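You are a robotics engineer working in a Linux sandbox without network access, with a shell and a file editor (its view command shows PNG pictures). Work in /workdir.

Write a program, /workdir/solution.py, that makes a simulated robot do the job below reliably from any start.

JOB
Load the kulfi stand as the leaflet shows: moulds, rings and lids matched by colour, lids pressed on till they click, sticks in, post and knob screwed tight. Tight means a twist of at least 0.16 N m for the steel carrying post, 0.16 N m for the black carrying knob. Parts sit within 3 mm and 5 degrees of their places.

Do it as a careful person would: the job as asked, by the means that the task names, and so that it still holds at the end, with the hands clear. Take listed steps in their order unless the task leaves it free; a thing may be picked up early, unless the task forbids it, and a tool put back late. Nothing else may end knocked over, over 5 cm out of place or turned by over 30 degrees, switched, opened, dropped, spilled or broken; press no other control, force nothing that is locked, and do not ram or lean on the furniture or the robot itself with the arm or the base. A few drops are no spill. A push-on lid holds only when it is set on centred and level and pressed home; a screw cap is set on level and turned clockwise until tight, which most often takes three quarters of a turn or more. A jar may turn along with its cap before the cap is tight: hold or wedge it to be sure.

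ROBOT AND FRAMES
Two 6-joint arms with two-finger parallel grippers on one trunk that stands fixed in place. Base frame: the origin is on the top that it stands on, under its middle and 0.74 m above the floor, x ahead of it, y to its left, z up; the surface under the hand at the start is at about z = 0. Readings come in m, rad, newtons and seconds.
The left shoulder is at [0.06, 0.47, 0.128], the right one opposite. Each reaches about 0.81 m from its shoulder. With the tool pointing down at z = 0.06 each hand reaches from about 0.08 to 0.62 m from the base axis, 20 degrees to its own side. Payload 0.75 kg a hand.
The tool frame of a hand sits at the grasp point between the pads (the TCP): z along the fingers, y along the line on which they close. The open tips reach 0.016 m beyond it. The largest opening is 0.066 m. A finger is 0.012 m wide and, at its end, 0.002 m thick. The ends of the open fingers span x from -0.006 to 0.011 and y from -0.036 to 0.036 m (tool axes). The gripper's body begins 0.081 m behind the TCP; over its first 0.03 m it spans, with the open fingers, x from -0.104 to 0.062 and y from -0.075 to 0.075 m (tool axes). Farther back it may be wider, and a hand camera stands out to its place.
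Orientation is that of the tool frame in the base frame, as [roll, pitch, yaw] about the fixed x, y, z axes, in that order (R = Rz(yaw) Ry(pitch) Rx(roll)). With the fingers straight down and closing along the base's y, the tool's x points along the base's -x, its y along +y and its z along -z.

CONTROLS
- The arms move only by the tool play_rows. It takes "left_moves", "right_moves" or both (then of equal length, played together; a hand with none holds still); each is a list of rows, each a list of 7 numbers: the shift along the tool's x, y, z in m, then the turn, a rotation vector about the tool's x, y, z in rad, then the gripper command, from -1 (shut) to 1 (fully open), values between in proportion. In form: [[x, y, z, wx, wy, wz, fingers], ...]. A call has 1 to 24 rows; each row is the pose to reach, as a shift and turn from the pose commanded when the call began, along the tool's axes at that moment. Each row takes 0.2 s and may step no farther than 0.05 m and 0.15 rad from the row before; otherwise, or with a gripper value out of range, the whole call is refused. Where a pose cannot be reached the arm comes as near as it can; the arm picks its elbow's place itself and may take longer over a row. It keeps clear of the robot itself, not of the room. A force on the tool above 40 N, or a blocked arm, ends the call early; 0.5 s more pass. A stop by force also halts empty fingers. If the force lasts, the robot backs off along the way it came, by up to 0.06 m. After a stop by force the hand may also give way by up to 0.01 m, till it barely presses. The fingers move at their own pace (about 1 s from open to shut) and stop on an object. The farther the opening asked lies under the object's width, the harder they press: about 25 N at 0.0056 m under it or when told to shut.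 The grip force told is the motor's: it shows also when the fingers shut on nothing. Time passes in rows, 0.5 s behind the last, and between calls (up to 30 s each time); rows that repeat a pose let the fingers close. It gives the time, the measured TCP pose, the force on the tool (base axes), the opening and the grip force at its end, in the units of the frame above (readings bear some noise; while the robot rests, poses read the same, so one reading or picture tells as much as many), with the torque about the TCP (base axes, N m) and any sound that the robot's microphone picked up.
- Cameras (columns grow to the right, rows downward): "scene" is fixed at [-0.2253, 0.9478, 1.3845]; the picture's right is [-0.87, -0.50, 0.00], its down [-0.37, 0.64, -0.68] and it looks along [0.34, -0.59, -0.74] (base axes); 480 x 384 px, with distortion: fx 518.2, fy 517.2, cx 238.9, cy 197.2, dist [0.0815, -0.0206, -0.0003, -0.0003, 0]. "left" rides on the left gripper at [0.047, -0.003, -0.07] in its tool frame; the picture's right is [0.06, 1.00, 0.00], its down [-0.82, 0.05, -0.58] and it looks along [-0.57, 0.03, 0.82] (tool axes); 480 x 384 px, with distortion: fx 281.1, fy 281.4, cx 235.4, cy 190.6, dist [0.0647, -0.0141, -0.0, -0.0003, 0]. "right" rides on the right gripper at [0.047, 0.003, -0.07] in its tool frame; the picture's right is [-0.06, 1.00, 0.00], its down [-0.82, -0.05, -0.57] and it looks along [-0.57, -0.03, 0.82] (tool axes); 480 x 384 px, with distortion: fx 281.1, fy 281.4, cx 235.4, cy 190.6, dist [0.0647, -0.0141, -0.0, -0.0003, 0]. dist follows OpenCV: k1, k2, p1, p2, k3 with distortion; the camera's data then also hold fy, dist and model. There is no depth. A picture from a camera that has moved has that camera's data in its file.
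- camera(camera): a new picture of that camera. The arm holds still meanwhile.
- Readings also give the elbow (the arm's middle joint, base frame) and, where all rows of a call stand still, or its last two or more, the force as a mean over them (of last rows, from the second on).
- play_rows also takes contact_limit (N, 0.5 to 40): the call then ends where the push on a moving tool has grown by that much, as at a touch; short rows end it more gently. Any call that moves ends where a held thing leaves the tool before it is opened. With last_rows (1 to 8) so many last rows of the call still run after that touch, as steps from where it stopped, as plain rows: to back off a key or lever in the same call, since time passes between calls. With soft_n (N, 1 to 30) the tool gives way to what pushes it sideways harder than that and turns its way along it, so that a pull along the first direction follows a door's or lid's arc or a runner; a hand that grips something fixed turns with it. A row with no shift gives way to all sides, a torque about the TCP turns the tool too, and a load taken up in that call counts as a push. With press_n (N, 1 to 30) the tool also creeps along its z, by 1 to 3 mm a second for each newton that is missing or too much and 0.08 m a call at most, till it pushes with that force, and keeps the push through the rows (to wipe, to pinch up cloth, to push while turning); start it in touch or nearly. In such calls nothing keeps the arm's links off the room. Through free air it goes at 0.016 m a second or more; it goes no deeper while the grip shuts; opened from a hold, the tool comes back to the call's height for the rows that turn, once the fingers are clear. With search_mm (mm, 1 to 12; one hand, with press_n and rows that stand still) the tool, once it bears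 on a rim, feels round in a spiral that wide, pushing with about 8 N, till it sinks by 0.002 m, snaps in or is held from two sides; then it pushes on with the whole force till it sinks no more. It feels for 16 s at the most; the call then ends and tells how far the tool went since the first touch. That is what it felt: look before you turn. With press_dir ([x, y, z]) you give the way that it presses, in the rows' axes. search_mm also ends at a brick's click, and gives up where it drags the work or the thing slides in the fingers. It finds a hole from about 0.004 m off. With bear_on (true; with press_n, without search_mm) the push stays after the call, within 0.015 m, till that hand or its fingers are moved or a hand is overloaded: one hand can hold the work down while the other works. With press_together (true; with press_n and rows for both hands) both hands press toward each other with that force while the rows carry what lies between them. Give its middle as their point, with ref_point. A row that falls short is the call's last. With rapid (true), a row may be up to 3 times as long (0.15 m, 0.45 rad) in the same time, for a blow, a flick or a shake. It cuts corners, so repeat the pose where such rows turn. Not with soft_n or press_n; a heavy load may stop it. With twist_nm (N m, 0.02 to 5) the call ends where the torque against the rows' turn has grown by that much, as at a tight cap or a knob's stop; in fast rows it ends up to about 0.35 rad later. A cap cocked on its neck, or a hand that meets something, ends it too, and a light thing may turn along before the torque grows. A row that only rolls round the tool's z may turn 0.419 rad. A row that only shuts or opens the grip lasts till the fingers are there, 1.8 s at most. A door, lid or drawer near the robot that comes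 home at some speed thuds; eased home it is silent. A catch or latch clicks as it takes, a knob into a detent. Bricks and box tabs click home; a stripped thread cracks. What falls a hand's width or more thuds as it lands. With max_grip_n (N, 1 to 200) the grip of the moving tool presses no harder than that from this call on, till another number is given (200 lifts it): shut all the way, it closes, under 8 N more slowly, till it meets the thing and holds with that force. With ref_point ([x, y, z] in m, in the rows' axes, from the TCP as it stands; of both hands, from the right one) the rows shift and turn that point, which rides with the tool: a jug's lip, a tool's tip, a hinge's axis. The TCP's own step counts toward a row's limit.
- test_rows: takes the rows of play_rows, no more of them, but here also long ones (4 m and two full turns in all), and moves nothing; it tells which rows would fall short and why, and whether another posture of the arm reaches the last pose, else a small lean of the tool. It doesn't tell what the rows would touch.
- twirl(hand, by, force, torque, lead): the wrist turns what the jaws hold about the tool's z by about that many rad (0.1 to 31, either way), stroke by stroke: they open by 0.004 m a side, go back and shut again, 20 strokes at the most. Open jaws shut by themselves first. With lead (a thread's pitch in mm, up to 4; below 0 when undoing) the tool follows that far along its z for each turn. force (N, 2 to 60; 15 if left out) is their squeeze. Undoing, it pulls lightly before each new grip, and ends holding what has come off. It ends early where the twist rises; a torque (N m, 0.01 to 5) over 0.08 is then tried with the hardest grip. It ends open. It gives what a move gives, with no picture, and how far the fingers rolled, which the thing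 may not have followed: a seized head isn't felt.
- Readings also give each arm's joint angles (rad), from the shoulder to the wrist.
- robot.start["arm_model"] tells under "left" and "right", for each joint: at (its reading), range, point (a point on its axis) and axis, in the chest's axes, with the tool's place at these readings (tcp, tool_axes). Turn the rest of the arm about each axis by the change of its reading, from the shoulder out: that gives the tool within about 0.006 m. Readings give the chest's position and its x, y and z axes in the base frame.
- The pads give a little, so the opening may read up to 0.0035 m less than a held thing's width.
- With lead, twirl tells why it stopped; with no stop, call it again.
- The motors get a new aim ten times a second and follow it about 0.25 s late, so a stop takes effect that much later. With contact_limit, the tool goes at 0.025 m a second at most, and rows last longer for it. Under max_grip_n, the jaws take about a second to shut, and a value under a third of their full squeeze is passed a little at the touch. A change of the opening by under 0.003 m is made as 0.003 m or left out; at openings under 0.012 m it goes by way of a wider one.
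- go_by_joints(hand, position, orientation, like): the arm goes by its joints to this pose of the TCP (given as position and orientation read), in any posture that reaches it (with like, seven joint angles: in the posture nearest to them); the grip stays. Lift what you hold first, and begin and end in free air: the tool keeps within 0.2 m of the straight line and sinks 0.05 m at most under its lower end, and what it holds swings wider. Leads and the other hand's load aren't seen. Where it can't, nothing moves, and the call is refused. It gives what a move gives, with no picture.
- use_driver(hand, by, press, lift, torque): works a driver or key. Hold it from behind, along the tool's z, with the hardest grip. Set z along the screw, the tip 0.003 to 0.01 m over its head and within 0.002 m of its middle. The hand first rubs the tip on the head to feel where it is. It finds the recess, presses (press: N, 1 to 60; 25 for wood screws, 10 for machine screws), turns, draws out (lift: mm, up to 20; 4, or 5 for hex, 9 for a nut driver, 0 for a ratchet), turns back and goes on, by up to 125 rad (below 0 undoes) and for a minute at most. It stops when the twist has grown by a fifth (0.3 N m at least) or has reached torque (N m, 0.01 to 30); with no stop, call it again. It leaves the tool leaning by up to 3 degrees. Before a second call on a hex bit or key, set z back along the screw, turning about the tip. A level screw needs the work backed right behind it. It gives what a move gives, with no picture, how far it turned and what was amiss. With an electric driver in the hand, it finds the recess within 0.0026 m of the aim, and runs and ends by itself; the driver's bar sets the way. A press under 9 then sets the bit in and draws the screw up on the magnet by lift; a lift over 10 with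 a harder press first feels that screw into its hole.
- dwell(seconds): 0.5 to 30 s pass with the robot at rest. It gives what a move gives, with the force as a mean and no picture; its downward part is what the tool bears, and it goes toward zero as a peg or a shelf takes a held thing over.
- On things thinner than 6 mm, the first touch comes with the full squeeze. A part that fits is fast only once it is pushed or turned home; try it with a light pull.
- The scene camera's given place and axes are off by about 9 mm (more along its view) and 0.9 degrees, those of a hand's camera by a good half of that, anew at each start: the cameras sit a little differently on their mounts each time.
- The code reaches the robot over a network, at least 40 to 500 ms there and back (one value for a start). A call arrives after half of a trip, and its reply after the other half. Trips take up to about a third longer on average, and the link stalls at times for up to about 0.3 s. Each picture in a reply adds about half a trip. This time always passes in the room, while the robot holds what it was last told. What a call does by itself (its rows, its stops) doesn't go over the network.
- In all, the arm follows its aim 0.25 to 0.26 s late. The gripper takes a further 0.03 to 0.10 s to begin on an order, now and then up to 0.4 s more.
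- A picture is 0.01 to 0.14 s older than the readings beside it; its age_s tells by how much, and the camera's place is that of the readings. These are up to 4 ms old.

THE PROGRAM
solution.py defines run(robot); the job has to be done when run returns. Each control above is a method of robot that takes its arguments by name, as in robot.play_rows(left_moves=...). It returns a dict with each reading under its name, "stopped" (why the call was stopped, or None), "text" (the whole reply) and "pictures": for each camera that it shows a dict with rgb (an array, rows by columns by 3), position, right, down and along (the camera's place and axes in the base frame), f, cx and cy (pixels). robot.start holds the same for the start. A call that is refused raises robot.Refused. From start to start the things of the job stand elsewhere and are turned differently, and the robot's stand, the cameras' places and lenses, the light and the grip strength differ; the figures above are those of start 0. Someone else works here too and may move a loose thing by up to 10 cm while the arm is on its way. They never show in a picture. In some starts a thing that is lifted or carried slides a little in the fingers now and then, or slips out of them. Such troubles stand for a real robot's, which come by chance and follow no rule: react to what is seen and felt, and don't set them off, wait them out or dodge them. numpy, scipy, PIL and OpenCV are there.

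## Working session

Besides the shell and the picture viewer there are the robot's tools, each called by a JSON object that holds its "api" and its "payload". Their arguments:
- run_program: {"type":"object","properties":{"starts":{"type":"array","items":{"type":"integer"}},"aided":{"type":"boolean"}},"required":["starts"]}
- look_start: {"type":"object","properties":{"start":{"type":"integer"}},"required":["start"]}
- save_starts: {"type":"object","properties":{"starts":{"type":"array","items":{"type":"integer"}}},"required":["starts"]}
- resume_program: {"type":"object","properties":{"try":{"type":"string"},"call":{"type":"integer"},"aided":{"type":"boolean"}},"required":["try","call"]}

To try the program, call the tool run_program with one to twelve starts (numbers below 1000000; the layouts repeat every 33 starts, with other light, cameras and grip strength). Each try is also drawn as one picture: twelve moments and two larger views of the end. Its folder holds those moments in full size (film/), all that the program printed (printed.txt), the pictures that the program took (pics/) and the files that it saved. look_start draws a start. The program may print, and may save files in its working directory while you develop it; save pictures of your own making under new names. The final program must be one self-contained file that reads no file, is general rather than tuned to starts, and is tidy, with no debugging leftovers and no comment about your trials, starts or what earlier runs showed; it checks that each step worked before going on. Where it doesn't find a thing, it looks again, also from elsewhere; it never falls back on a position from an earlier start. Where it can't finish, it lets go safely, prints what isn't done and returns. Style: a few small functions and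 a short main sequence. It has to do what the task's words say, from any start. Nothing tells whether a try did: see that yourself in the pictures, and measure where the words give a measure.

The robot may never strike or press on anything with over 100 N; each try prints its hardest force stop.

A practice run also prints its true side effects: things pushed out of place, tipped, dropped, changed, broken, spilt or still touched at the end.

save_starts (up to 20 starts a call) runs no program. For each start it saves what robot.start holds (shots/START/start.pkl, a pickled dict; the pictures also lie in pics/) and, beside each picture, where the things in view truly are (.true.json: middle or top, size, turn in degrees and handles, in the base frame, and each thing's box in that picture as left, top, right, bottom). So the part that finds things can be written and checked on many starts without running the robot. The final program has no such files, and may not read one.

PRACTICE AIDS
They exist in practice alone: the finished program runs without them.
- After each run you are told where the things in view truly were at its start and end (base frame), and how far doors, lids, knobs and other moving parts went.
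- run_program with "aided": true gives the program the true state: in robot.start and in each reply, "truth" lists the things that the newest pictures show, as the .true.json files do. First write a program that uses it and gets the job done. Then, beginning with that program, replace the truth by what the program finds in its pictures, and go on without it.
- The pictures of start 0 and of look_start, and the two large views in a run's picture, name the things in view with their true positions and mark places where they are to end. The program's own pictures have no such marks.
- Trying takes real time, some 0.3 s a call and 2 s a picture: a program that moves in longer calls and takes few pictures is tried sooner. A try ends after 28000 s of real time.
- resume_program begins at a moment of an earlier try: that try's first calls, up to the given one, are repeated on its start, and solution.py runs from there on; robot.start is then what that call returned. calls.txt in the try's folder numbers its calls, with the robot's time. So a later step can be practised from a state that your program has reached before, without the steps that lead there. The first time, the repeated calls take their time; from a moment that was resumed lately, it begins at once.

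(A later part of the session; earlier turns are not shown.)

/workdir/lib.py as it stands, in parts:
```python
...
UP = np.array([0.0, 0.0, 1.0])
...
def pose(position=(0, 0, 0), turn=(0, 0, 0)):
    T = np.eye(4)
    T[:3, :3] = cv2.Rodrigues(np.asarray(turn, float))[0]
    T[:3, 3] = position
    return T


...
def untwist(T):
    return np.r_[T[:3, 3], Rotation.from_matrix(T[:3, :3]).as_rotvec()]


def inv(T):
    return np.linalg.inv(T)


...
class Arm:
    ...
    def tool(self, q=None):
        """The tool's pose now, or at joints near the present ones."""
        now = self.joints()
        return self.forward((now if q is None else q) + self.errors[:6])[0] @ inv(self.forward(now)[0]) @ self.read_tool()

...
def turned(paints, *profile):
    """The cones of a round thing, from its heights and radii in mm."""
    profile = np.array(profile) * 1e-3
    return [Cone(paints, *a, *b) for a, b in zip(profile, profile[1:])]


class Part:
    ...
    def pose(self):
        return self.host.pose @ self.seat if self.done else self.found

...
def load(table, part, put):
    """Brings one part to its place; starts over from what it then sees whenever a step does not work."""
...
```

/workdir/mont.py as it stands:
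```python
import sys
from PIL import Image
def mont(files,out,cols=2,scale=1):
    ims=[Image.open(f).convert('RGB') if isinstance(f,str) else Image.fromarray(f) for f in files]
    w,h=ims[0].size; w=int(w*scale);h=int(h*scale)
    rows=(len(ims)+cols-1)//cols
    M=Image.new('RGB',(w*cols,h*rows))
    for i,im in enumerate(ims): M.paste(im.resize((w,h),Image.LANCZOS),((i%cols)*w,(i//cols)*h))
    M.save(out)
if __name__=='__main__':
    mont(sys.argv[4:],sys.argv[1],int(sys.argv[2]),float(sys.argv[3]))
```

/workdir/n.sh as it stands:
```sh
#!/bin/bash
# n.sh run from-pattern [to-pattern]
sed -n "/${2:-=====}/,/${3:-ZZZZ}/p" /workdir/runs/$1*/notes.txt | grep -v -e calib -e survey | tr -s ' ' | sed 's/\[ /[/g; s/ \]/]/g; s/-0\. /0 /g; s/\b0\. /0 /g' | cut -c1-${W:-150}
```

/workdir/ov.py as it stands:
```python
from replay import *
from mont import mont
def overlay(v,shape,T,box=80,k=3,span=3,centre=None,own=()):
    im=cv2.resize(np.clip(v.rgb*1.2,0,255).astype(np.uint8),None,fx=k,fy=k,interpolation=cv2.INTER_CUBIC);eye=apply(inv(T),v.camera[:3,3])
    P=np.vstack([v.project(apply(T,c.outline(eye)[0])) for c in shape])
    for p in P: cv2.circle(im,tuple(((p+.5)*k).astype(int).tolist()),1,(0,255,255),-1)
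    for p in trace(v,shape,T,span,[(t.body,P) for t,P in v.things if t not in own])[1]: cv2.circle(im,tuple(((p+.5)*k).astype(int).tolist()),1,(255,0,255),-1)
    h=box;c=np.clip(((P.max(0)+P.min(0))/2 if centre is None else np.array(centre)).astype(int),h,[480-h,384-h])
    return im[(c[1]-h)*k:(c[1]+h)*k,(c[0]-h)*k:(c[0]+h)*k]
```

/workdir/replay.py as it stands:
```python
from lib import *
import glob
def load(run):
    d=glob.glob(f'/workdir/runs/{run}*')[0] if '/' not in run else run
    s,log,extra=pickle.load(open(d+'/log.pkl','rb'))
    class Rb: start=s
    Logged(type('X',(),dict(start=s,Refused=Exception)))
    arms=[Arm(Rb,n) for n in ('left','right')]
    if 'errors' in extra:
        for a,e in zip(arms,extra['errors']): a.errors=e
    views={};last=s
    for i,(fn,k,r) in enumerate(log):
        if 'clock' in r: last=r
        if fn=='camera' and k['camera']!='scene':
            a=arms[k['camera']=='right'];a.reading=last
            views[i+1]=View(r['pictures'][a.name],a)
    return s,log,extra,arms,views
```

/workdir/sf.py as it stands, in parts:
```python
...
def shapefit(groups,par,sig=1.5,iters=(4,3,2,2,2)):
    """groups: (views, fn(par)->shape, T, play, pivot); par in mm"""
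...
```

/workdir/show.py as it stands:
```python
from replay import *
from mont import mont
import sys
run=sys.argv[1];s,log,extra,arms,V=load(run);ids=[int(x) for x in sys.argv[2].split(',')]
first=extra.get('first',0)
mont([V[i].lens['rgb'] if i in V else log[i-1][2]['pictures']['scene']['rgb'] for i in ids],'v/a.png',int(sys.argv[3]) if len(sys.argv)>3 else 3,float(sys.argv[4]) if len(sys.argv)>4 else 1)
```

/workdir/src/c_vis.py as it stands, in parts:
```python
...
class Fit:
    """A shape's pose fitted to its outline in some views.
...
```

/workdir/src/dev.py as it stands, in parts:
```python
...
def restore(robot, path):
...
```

```bash
cd /workdir; ./n.sh 022_start51 "CHECKPOINT moulds" | grep -v -e "  press"; ./n.sh 022_start34 "CHECKPOINT moulds" "CHECKPOINT lids"| grep -e plan -e over -e " in \[" -e end -e TROUBLE; ./n.sh 022_start34 "CHECKPOINT lids"; python3 show.py 022_start38 408,410,418,421,432,435 3 0.9
```

```text
 224 CHECKPOINT moulds
 224 ===== green lid
 227 measure green lid 55 0.98 [0 2.1 0 0 0 -0.] [0.214 -0.0139 -0.]
 227 plan green lid cost 1.3289 lean 0.85 turn -0.3
 229 measure green lid 56 1.0 [-0.1 1.7 1.5 0 0 -0.] [0.2139 -0.0122 0.0015]
 234 at [-1.3984 -0.2954 0.9125]
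 235 grip 0.047 20.7
 236 leave 0.229 0.3
 238 in hand green lid 37 0.97 [0.1 -0.3 0.8 1.6 -2.6 0.] w 0.047
 238 measure green mould 76 0.83 [-1.4 -0.2 -0.6 0 0 0.] [0.4587 0.1252 0.0078]
 241 in hand green lid 24 0.86 [-0.1 0 0.1 3.6 2.3 -0.] w 0.047
 241 measure green mould 113 0.66 [-1.3 -0.5 -0.5 0 0 -0.] [0.4584 0.125 0.0079]
 242 over [-0.1224 0.55 -0.] [0.2466 -0.3922 14.6345]
 243 in [0.2429 -0.3202 2.4689] [1. 2.2 2.7]
 244 press 0 3.8951 [457.7659 122.1157] [-7.2 -7.5 3.1]
 245 press 1 3.754 [458.0749 122.2933] [-4.7 -4.3 6.2]
 246 press 2 3.5704 [458.5408 122.1753] [-5.3 -3.3 10.3]
 247 ! play_rows None {'heard': 'snap'}
 247 press 3 2.5586 [457.7043 123.2501] [3.5 5.6 15.1]
 247 end [0.2568 -0.2846 -0.4578]
 251 stand 58 0.44 [-1.1 -1.6 0 0.1 0 -7.4] [0.4068 0.0791 0.]
 251 measure green lid 39 0.93 [0 1. -0.8 1.8 2.4 0.] [0.4586 0.1244 0.0944]
 251 ===== blue lid
 253 measure blue lid 53 0.95 [3.1 0.4 -0.9 0 0 -0.] [0.3461 -0.3576 -0.0009]
 253 plan blue lid cost 1.1489 lean 0.7 turn -0.3
 255 measure blue lid 56 1.0 [1.5 0.7 0.8 0 0 0.] [0.3476 -0.3569 -0.0001]
 257 at [0.514 -0.5736 -0.9279]
 258 grip 0.0478 21.0
 259 TROUBLE blue lid: its place is out of reach
 259 TROUBLE blue lid: its place is out of reach
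 259 TROUBLE blue lid: its place is out of reach
 259 FAILED giving up on the blue lid
 224 plan blue lid cost 0.5376 lean 0.4 turn -0.0
 235 over [-0.0086 -0.2057 -0.] [0.1959 0.5234 20.6006]
 236 in [-1.1089 0.7936 1.7746] [-5.8 -10. -1.8]
 240 end [0.6485 0.2365 -0.2153]
 246 plan green lid cost 1.243 lean 0.65 turn 1.2
 257 over [0.0677 0.0881 -0.] [0.1744 0.1588 19.1623]
 258 in [-1.5253 -0.9981 1.6964] [-6.7 -7.8 1.2]
 261 end [-1.043 -0.0605 0.2939]
 267 plan orange lid cost 0.0 lean 0.2 turn -0.0
 284 over [0.8931 -0.2969 -0.] [-0.8015 0.4783 13.2955]
 285 in [-1.3456 0.4888 4.4037] [0.2 -1.8 0.9]
 289 end [0.1337 -0.7278 -0.6799]
 295 plan yellow lid cost 0.0 lean 0.2 turn -0.0
 313 over [1.5823 0.2303 -0.] [-1.3384 0.0549 18.9908]
 314 in [-0.8829 1.1025 3.0157] [-3. -3.8 -0.8]
 318 end [-0.2925 0.196 0.1303]
 324 plan purple lid cost 0.1191 lean 0.2 turn -0.0
 335 over [0.528 0.0779 -0.] [-0.3333 0.2631 18.1178]
 336 in [-0.9961 -0.9646 2.8751] [0.7 -1.3 2.5]
 340 end [0.4623 -0.9324 -0.3126]
 346 plan red lid cost 0.27 lean 0.2 turn -0.0
 362 over [0.4392 -0.5133 -0.] [-0.2683 0.7682 15.3525]
 363 in [-1.4858 0.5888 1.423] [-3.2 -3.9 1.3]
 367 end [-1.536 0.5918 -0.363]
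 371 CHECKPOINT lids
 371 ===== blue mould's stick
 373 measure blue mould's stick 108 1.0 [2.3 -1. 5.1 25.2 16.6 0.] [0.3861 -0.1893 0.0051]
 373 plan blue mould's stick cost 0.465 lean 0.45 turn -0.3
 375 measure blue mould's stick 190 0.9 [-0.5 -0.4 2.2 1.7 -7.4 0.] [0.3862 -0.1896 0.0073]
 377 at [0.642 -0.1563 -0.5265]
 378 grip 0.0112 29.0
 379 leave 0.0 -0.0
 381 in hand blue mould's stick 35 0.55 [2.3 -0.7 -2.2 0.6 16.3 0.] w 0.0112
 381 measure blue lid 37 0.9 [0.9 -0.2 -0.7 0 0 -0.] [0.383 0.0716 0.0943]
 384 in hand blue mould's stick 29 0.45 [3.4 0.1 -3.8 1.4 -4.5 0.] w 0.0112
 387 in hand blue mould's stick 31 0.48 [0.6 0 -0.7 1.4 -2.2 -0.] w 0.0112
 387 measure blue lid 56 0.9 [0.8 -0.2 -0.6 0 0 0.] [0.3831 0.0717 0.0944]
 392 over [0.7839 -0.2752 -0.] [-0.7391 0.3508 55.1942]
 393 enter [0.2088 2.3135 44.154] [-2.2 -3.9 -0.6]
 394 enter [0.1534 2.6949 41.3396] [-3. -5.6 0.3]
 395 in [-0.3381 1.692 6.0414] [5.9 9.1 0.2]
 396 press [-0.3387 1.4024 4.7453] [6.6 9.3 1.9]
 397 press [-3.7728 -2.5256 -0.8412] [1.5 1.1 -0.2]
 398 press [-3.5707 -2.2091 -2.2394] [3.3 5.9 2.5]
 399 press [-4.5481 -4.3788 -4.1666] [-0.5 -1.8 2.]
 400 in hand blue mould's stick 11 0.28 [-1.4 -0.3 3.6 -0.2 3.8 -0.] w 0.0111
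 404 stand 74 0.32 [0.6 -1. -0.3 -0.3 0 -10.5] [0.3766 0.0041 -0.0003]
 404 measure blue mould's stick 64 0.83 [6.8 -2.9 -1.7 -4.7 4.7 0.] [0.3795 0.0662 0.0553]
 404 TROUBLE blue mould's stick: it does not sit in its place
 406 measure blue mould's stick 80 0.95 [1.1 -0.5 1.4 20.1 31.5 -0.] [0.3805 0.0673 0.0568]
 406 plan blue mould's stick cost 0.568 lean 0.45 turn -0.0
 408 measure blue mould's stick 155 0.9 [0.1 0 0.4 10.4 17.4 0.] [0.3813 0.0684 0.0573]
 410 at [0.2342 0.0823 0.4653]
 411 grip 0.0111 28.8
 412 leave 0.0 -0.0
 414 in hand blue mould's stick 25 0.4 [7.6 -0.6 -6.2 0 -21.7 -0.] w 0.0111
 414 measure blue lid 37 0.9 [-0.4 0.6 -0.3 0 0 -0.] [0.3839 0.0728 0.0947]
 417 in hand blue mould's stick 23 0.37 [0.1 0 -0.2 0 -3.7 0.] w 0.0111
 417 measure blue lid 64 0.93 [-0.5 0.7 -0.4 0 0 -0.] [0.3841 0.0729 0.0946]
 419 over [-0.0536 0.7219 -0.] [0.1542 -0.5547 60.3288]
 420 enter [1.6399 0.4362 44.6449] [-3.3 -6.5 2.8]
 421 enter [0.9309 -1.1507 44.6125] [-4. -8. -0.1]
 422 TROUBLE blue mould's stick: the right arm cannot reach
 422 leave 0.0 -0.0
 424 in hand blue mould's stick 23 0.37 [-0.9 -0.1 0.6 -0.2 12.4 -0.] w 0.0111
 424 measure blue lid 37 0.9 [-0.6 0.8 -0.6 0 0 -0.] [0.3841 0.0729 0.0944]
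 427 in hand blue mould's stick 26 0.41 [0.6 0.1 -0.6 0.2 -1.1 -0.] w 0.0111
 427 measure blue lid 60 0.88 [-0.5 0.8 -0.6 0 0 0.] [0.3841 0.0729 0.0944]
 427 over [-0.0525 -0.4522 -0.] [0.1714 0.6508 62.7959]
 428 enter [0.1544 -0.4579 44.8251] [-0.5 -0.7 3.2]
 429 enter [1.4733 1.3635 44.665] [5. 7.4 9.9]
 431 TROUBLE blue mould's stick: it did not go in
 431 FAILED giving up on the blue mould's stick
```

View /workdir/v/a.png

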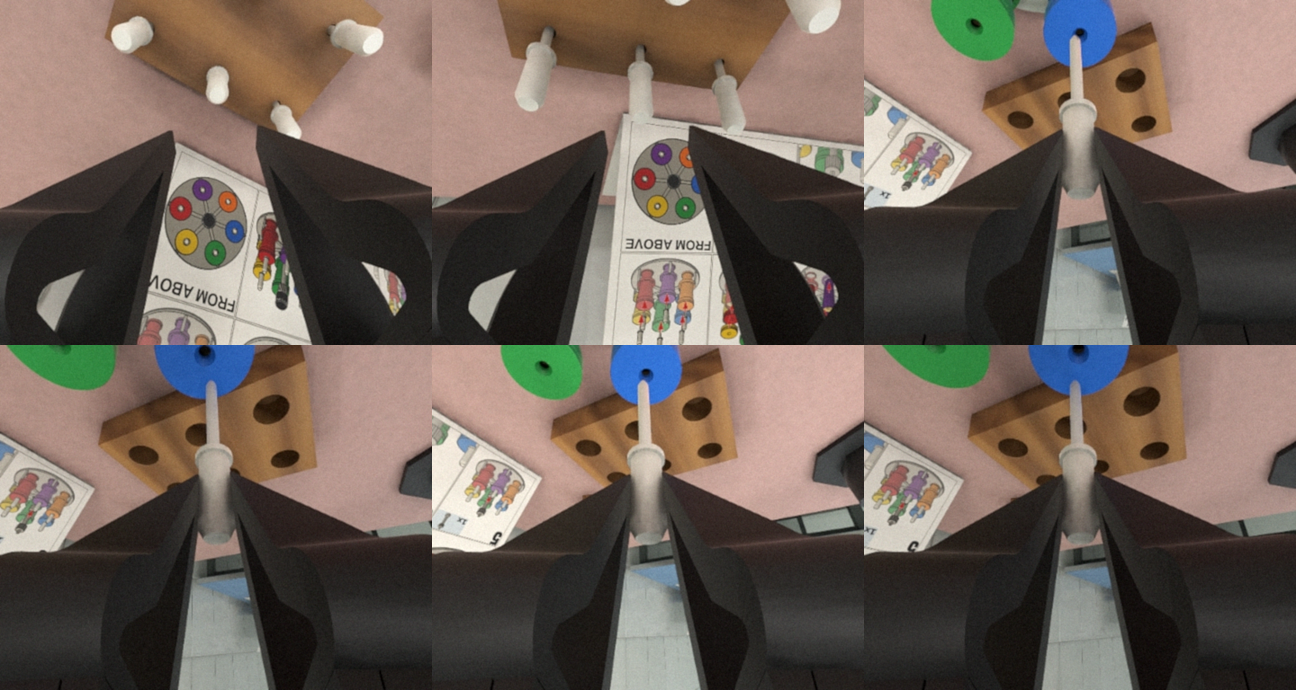

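```bash
cd /workdir; cat sf.py; python3 - <<'E'
import json
d=json.load(open('shots/5/pics/000_scene.true.json'))
for t in (d if isinstance(d,list) else d.get('things',d)):
    if 'stick' in t['name'] or 'lid' in t['name']: print(t); 
E
cat > t1.py <<'E'
from ov import *
ims=[]
for run,ids in (('022_start38',((410,(235,70)),(418,(238,125)),(421,(238,125)))),('022_start34',((375,(235,70)),(381,(238,110)),(408,(238,80))))):
    s,log,extra,arms,V=load(run)
    for i,(x,y) in ids:
        im=np.clip(V[i].lens['rgb']*1.0,0,255).astype(np.uint8)[max(0,y-110):max(0,y-110)+220,x-27:x+28]
        ims.append(cv2.resize(im,None,fx=4,fy=4,interpolation=cv2.INTER_CUBIC))
mont(ims,'v/a.png',6,1)
E
python3 t1.py
```

```text
from ov import *
def shapefit(groups,par,sig=1.5,iters=(4,3,2,2,2)):
    """groups: (views, fn(par)->shape, T, play, pivot); par in mm"""
    par=np.array(par,float);p0=par.copy();groups=[list(g) for g in groups];T0=[g[2].copy() for g in groups]
    for g in groups: g[2]=Fit(g[0],g[1](*par),g[2],np.array(g[3]),(12,8,5,3),g[4]).pose
    for span in iters:
        H=np.diag(np.ones(len(par))/sig**2);b=(par-p0)/sig**2;res=[];back=[]
        for g,t0 in zip(groups,T0):
            views,fn,T,play,piv=g;Js=[];Jp=[];ms=[]
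            for v in views:
                sh=fn(*par);pts,edge,nrm,_=trace(v,sh,T,span);eye=apply(inv(T),v.camera[:3,3])
                outs=[c.outline(eye)[0] for c in sh];idx=norm(pts[:,None]-np.vstack(outs)[None]).argmin(1)
                f=lambda P,S:((v.project(apply(S,P))-edge)*nrm).sum(1);m=f(pts,T);ms.append(m)
                Jp.append(np.transpose([(f(pts,T@pose(piv*UP)@twist(d)@pose(-piv*UP))-m)/1e-6 for d in 1e-6*np.eye(6)]));cols=[]
                for d in .01*np.eye(len(par)):
                    P=[]
                    for p,c0,c1 in zip(outs,sh,fn(*(par+d))):
                        s=(p[:,2]-c0.z0)/(c0.z1-c0.z0);P.append(unit(p*[1,1,0])*(c1.r0+s*(c1.r1-c1.r0))[:,None]+np.outer(c1.z0+s*(c1.z1-c1.z0),UP))
                    cols.append((f(np.vstack(P)[idx],T)-m)/.01)
                Js.append(np.transpose(cols))
            Js,Jp,m=np.vstack(Js),np.vstack(Jp),np.concatenate(ms);w=1/(1+(m/(span/4))**2);res.append(m)
            x=untwist(pose(-piv*UP)@inv(t0)@T@pose(piv*UP));pl=np.maximum(play,1e-7)**-2.
            A=Jp.T@(Jp*w[:,None])+np.diag(pl);B=Jp.T@(Js*w[:,None]);gp=Jp.T@(w*m)+pl*x
            H+=Js.T@(Js*w[:,None])-B.T@np.linalg.solve(A,B);b+=Js.T@(w*m)-B.T@np.linalg.solve(A,gp);back.append((A,B,gp))
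        d=-np.linalg.solve(H,b);par+=d
        for g,(A,B,gp) in zip(groups,back): g[2]=g[2]@pose(g[4]*UP)@twist(-np.linalg.solve(A,gp+B@d))@pose(-g[4]*UP)
    print('par',par.round(2),'sd',np.sqrt(np.diag(inv(H))).round(2)/4,'med',[round(float(np.median(abs(r))),2) for r in res],[len(r) for r in res])
    return par,[g[2] for g in groups]
{'name': 'kulfi stick', 'centre': [0.451, -0.119, 0.051], 'size': [0.015, 0.015, 0.089], 'yaw': -89.0, 'tilt': 2, 'foot_top_z': [0.006, 0.095], 'box': [215, 148, 220, 160]}
{'name': 'kulfi stick', 'centre': [0.452, -0.174, 0.051], 'size': [0.015, 0.015, 0.089], 'yaw': -89.0, 'tilt': 2, 'foot_top_z': [0.006, 0.095], 'box': [225, 132, 231, 145]}
{'name': 'kulfi stick', 'centre': [0.454, -0.229, 0.051], 'size': [0.015, 0.015, 0.089], 'yaw': -89.0, 'tilt': 2, 'foot_top_z': [0.006, 0.095]}
{'name': 'kulfi stick', 'centre': [0.511, -0.117, 0.051], 'size': [0.015, 0.015, 0.089], 'yaw': -89.0, 'tilt': 2, 'foot_top_z': [0.006, 0.095], 'box': [195, 137, 202, 149]}
{'name': 'kulfi stick', 'centre': [0.512, -0.172, 0.051], 'size': [0.015, 0.015, 0.089], 'yaw': -89.0, 'tilt': 2, 'foot_top_z': [0.006, 0.095], 'box': [206, 122, 212, 135]}
{'name': 'kulfi stick', 'centre': [0.514, -0.227, 0.051], 'size': [0.015, 0.015, 0.089], 'yaw': -89.0, 'tilt': 2, 'foot_top_z': [0.006, 0.095], 'box': [218, 106, 223, 120]}
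{'name': 'red mould lid', 'centre': [0.327, -0.203, 0.007], 'size': [0.049, 0.049, 0.014], 'yaw': -117.0, 'tilt': 0, 'foot_top_z': [0.0, 0.014], 'box': [262, 153, 279, 171]}
{'name': 'yellow mould lid', 'centre': [0.116, -0.291, 0.007], 'size': [0.049, 0.049, 0.014], 'yaw': 166.0, 'tilt': 0, 'foot_top_z': [0.0, 0.014], 'box': [341, 166, 360, 184]}
{'name': 'green mould lid', 'centre': [0.152, -0.087, 0.007], 'size': [0.049, 0.049, 0.014], 'yaw': 163.0, 'tilt': 0, 'foot_top_z': [0.0, 0.014], 'box': [293, 218, 312, 237]}
```

View /workdir/v/a.png

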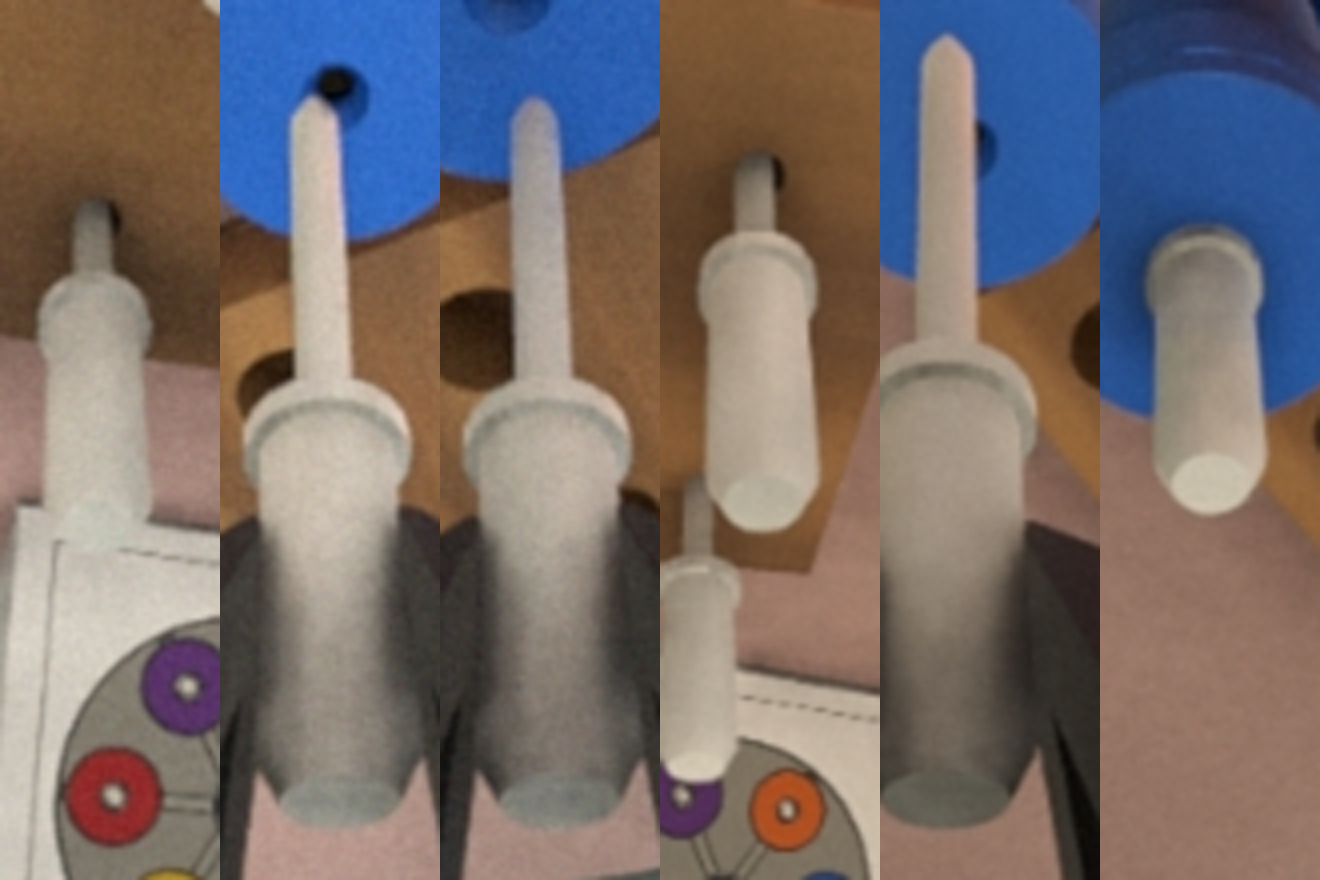

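```bash
cd /workdir; sed -i 's/trace(v,sh,T,span)/trace(v,sh,T,span,[])/' sf.py; cat > t2.py <<'E'
from sf import *
def shape(lo,paints):
    def f(h1,rs,c0,c1,rh,ch,rt,rc):
        prof=([(0,.4),(h1,rs)] if lo==0 else [(lo,rs)])+[(c0-.1,rs),(c0,rc),(c1,rc),(c1+.1,rh),(ch,rh),(89,rt)]
        return turned(paints,*prof[(2 if lo>50 else 0):])
    return f
G=[];names=[]
for run in ('022_start38','022_start34'):
    s,log,extra,arms,V=load(run)
    rec=[r for r in extra['rec'] if 'stick' in r[1]]
    m=[r for r in rec if r[0]=='measure' and len(r[2])==2]
    G.append(([V[i] for i,_ in m[0][2]],shape(26,()),m[0][5],[.003,.003,.0005,.03,.03,0],.07));names.append(run+' block')
    if len(m)>1: G.append(([V[i] for i,_ in m[1][2]],shape(52,()),m[1][5],[.003,.003,.002,.03,.03,0],.07));names.append('lid')
    g=[r for r in rec if r[0]=='grip']
    for k in (0,1):
        v=V[g[k][2][0][0]];G.append(([v],shape(0,()),v.tool@g[0][3],[.003,.002,.002,.03,.03,0],.07));names.append('hand')
par,Ts=shapefit(G,[4,3.1,52,55,6.2,85,4,7.5],iters=(6,4,3,2,2,2))
for n,g,T in zip(names,G,Ts): print(n,T[:3,3],T[:3,2],(untwist(pose(-.07*UP)@inv(g[2])@T@pose(.07*UP))*1e3).round(1))
ims=[overlay(g[0][-1],g[1](*par),T,100,4)[:,300:500] for g,T in zip(G,Ts)]
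mont(ims,'v/a.png',7,1)
E
python3 t2.py
```

```text
par [ 3.27  2.71 51.68 53.98  6.64 85.11  4.5   7.6 ] sd [0.1875 0.0075 0.0475 0.05   0.0075 0.055  0.0475 0.0075] med [0.42, 0.29, 0.28, 0.42, 0.28, 0.29, 0.29] [410, 210, 213, 393, 317, 212, 210]
022_start38 block [ 0.5074 -0.1755  0.0072] [-0.0134 -0.0329  0.9994] [ -0.   -0.    0.4   4.8 -14.5  -0. ]
hand [0.3107 0.0698 0.1509] [0.0048 0.0026 1.    ] [-0.4  0.6  0.1 -0.   6.3  0. ]
hand [0.3193 0.1006 0.1181] [-0.0356 -0.0759  0.9965] [-0.6  0.6  0.2  0.3  2.3 -0. ]
022_start34 block [ 0.3871 -0.1893  0.0076] [-0.0042 -0.0317  0.9995] [ -0.   -0.    0.3   4.8 -13.4  -0. ]
lid [0.383  0.0711 0.0572] [-0.048  -0.0798  0.9957] [-0.8  0.4 -0.2 15.3 30.3 -0. ]
hand [0.3643 0.0397 0.1486] [ 0.0124 -0.0091  0.9999] [ 1.  -0.9 -0.3 16.5 -0.2 -0. ]
hand [0.3816 0.0722 0.1252] [-0.0056 -0.0414  0.9991] [ 1.1 -0.9 -0.3 15.8  0.4 -0. ]
```

View /workdir/v/a.png

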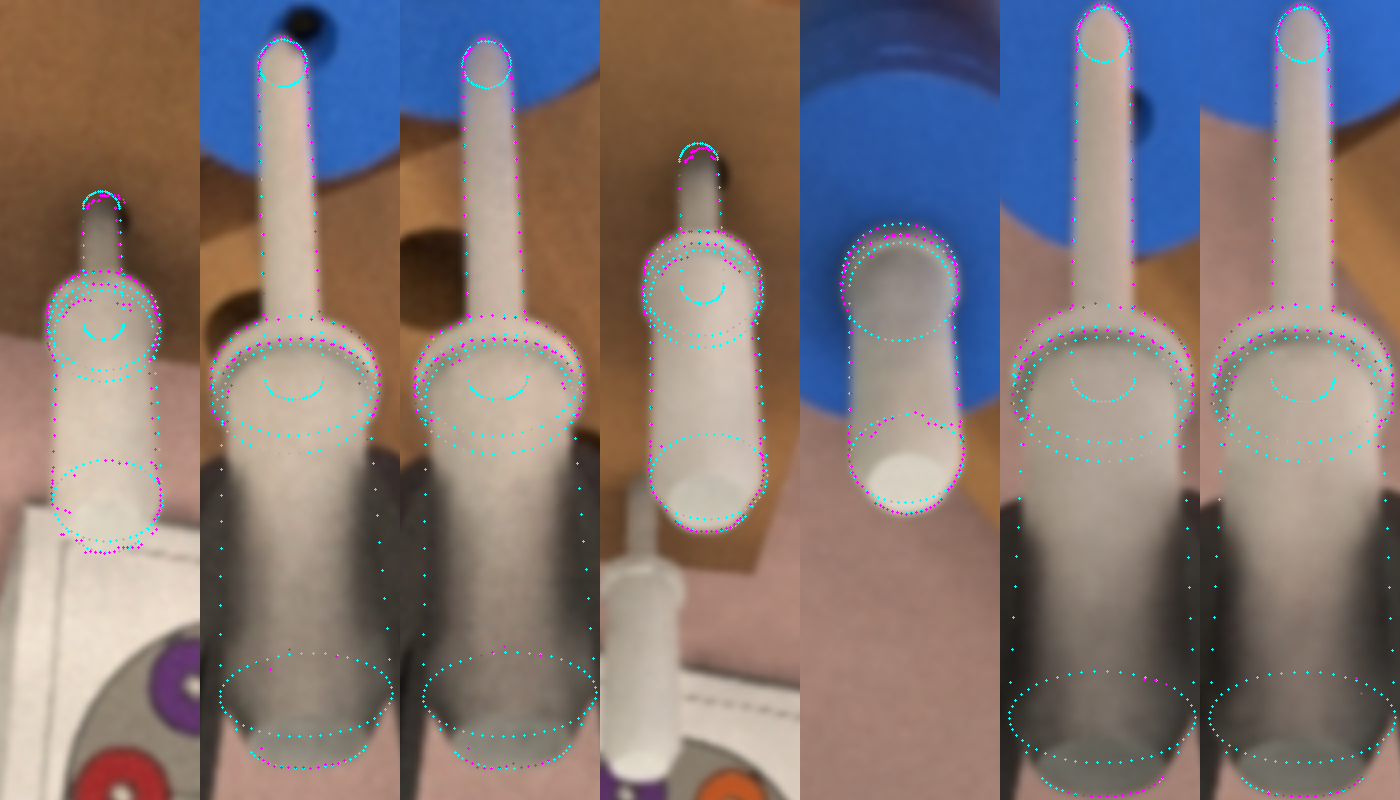

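```bash
cd /workdir; cat > t2.py <<'E'
from ov import *
run='022_start34'
s,log,extra,arms,V=load(run)
class R: start=s
table=restore(R,f'runs/{run}/cp_lids.pkl')
lid=table.lids[3];m=lid.host
ims=[]
for i in (387,404,406,408,414):
    v=V[i];v.things=[(t,t.pose) for t in (table.stand,*table.parts) if t.pose is not None]
    f=Fit([v],lid.shape,lid.pose,np.array([.01,.01,.003,.1,.1,0]),(20,12,8,5,3,2),0.007,[lid])
    print(i,f.count,f.share,f.pose[:3,3],f.pose[:3,2])
    ims.append(v.lens['rgb'])
print(lid.pose[:3,3])
mont(ims[:4],'v/a.png',2,1.2)
E
python3 t2.py
```

```text
387 19 0.9047619047619048 [0.3828 0.0715 0.0949] [ 0.0172 -0.0081  0.9998]
404 38 0.8837209302325582 [0.3803 0.067  0.0955] [-0.0295 -0.0635  0.9975]
406 35 0.813953488372093 [0.3806 0.067  0.0956] [-0.0306 -0.0392  0.9988]
408 38 0.8636363636363636 [0.3803 0.0668 0.0957] [-0.0353 -0.0588  0.9976]
414 38 0.926829268292683 [0.384  0.0729 0.0946] [-0.0068 -0.0086  0.9999]
[0.3833 0.0724 0.095 ]
```

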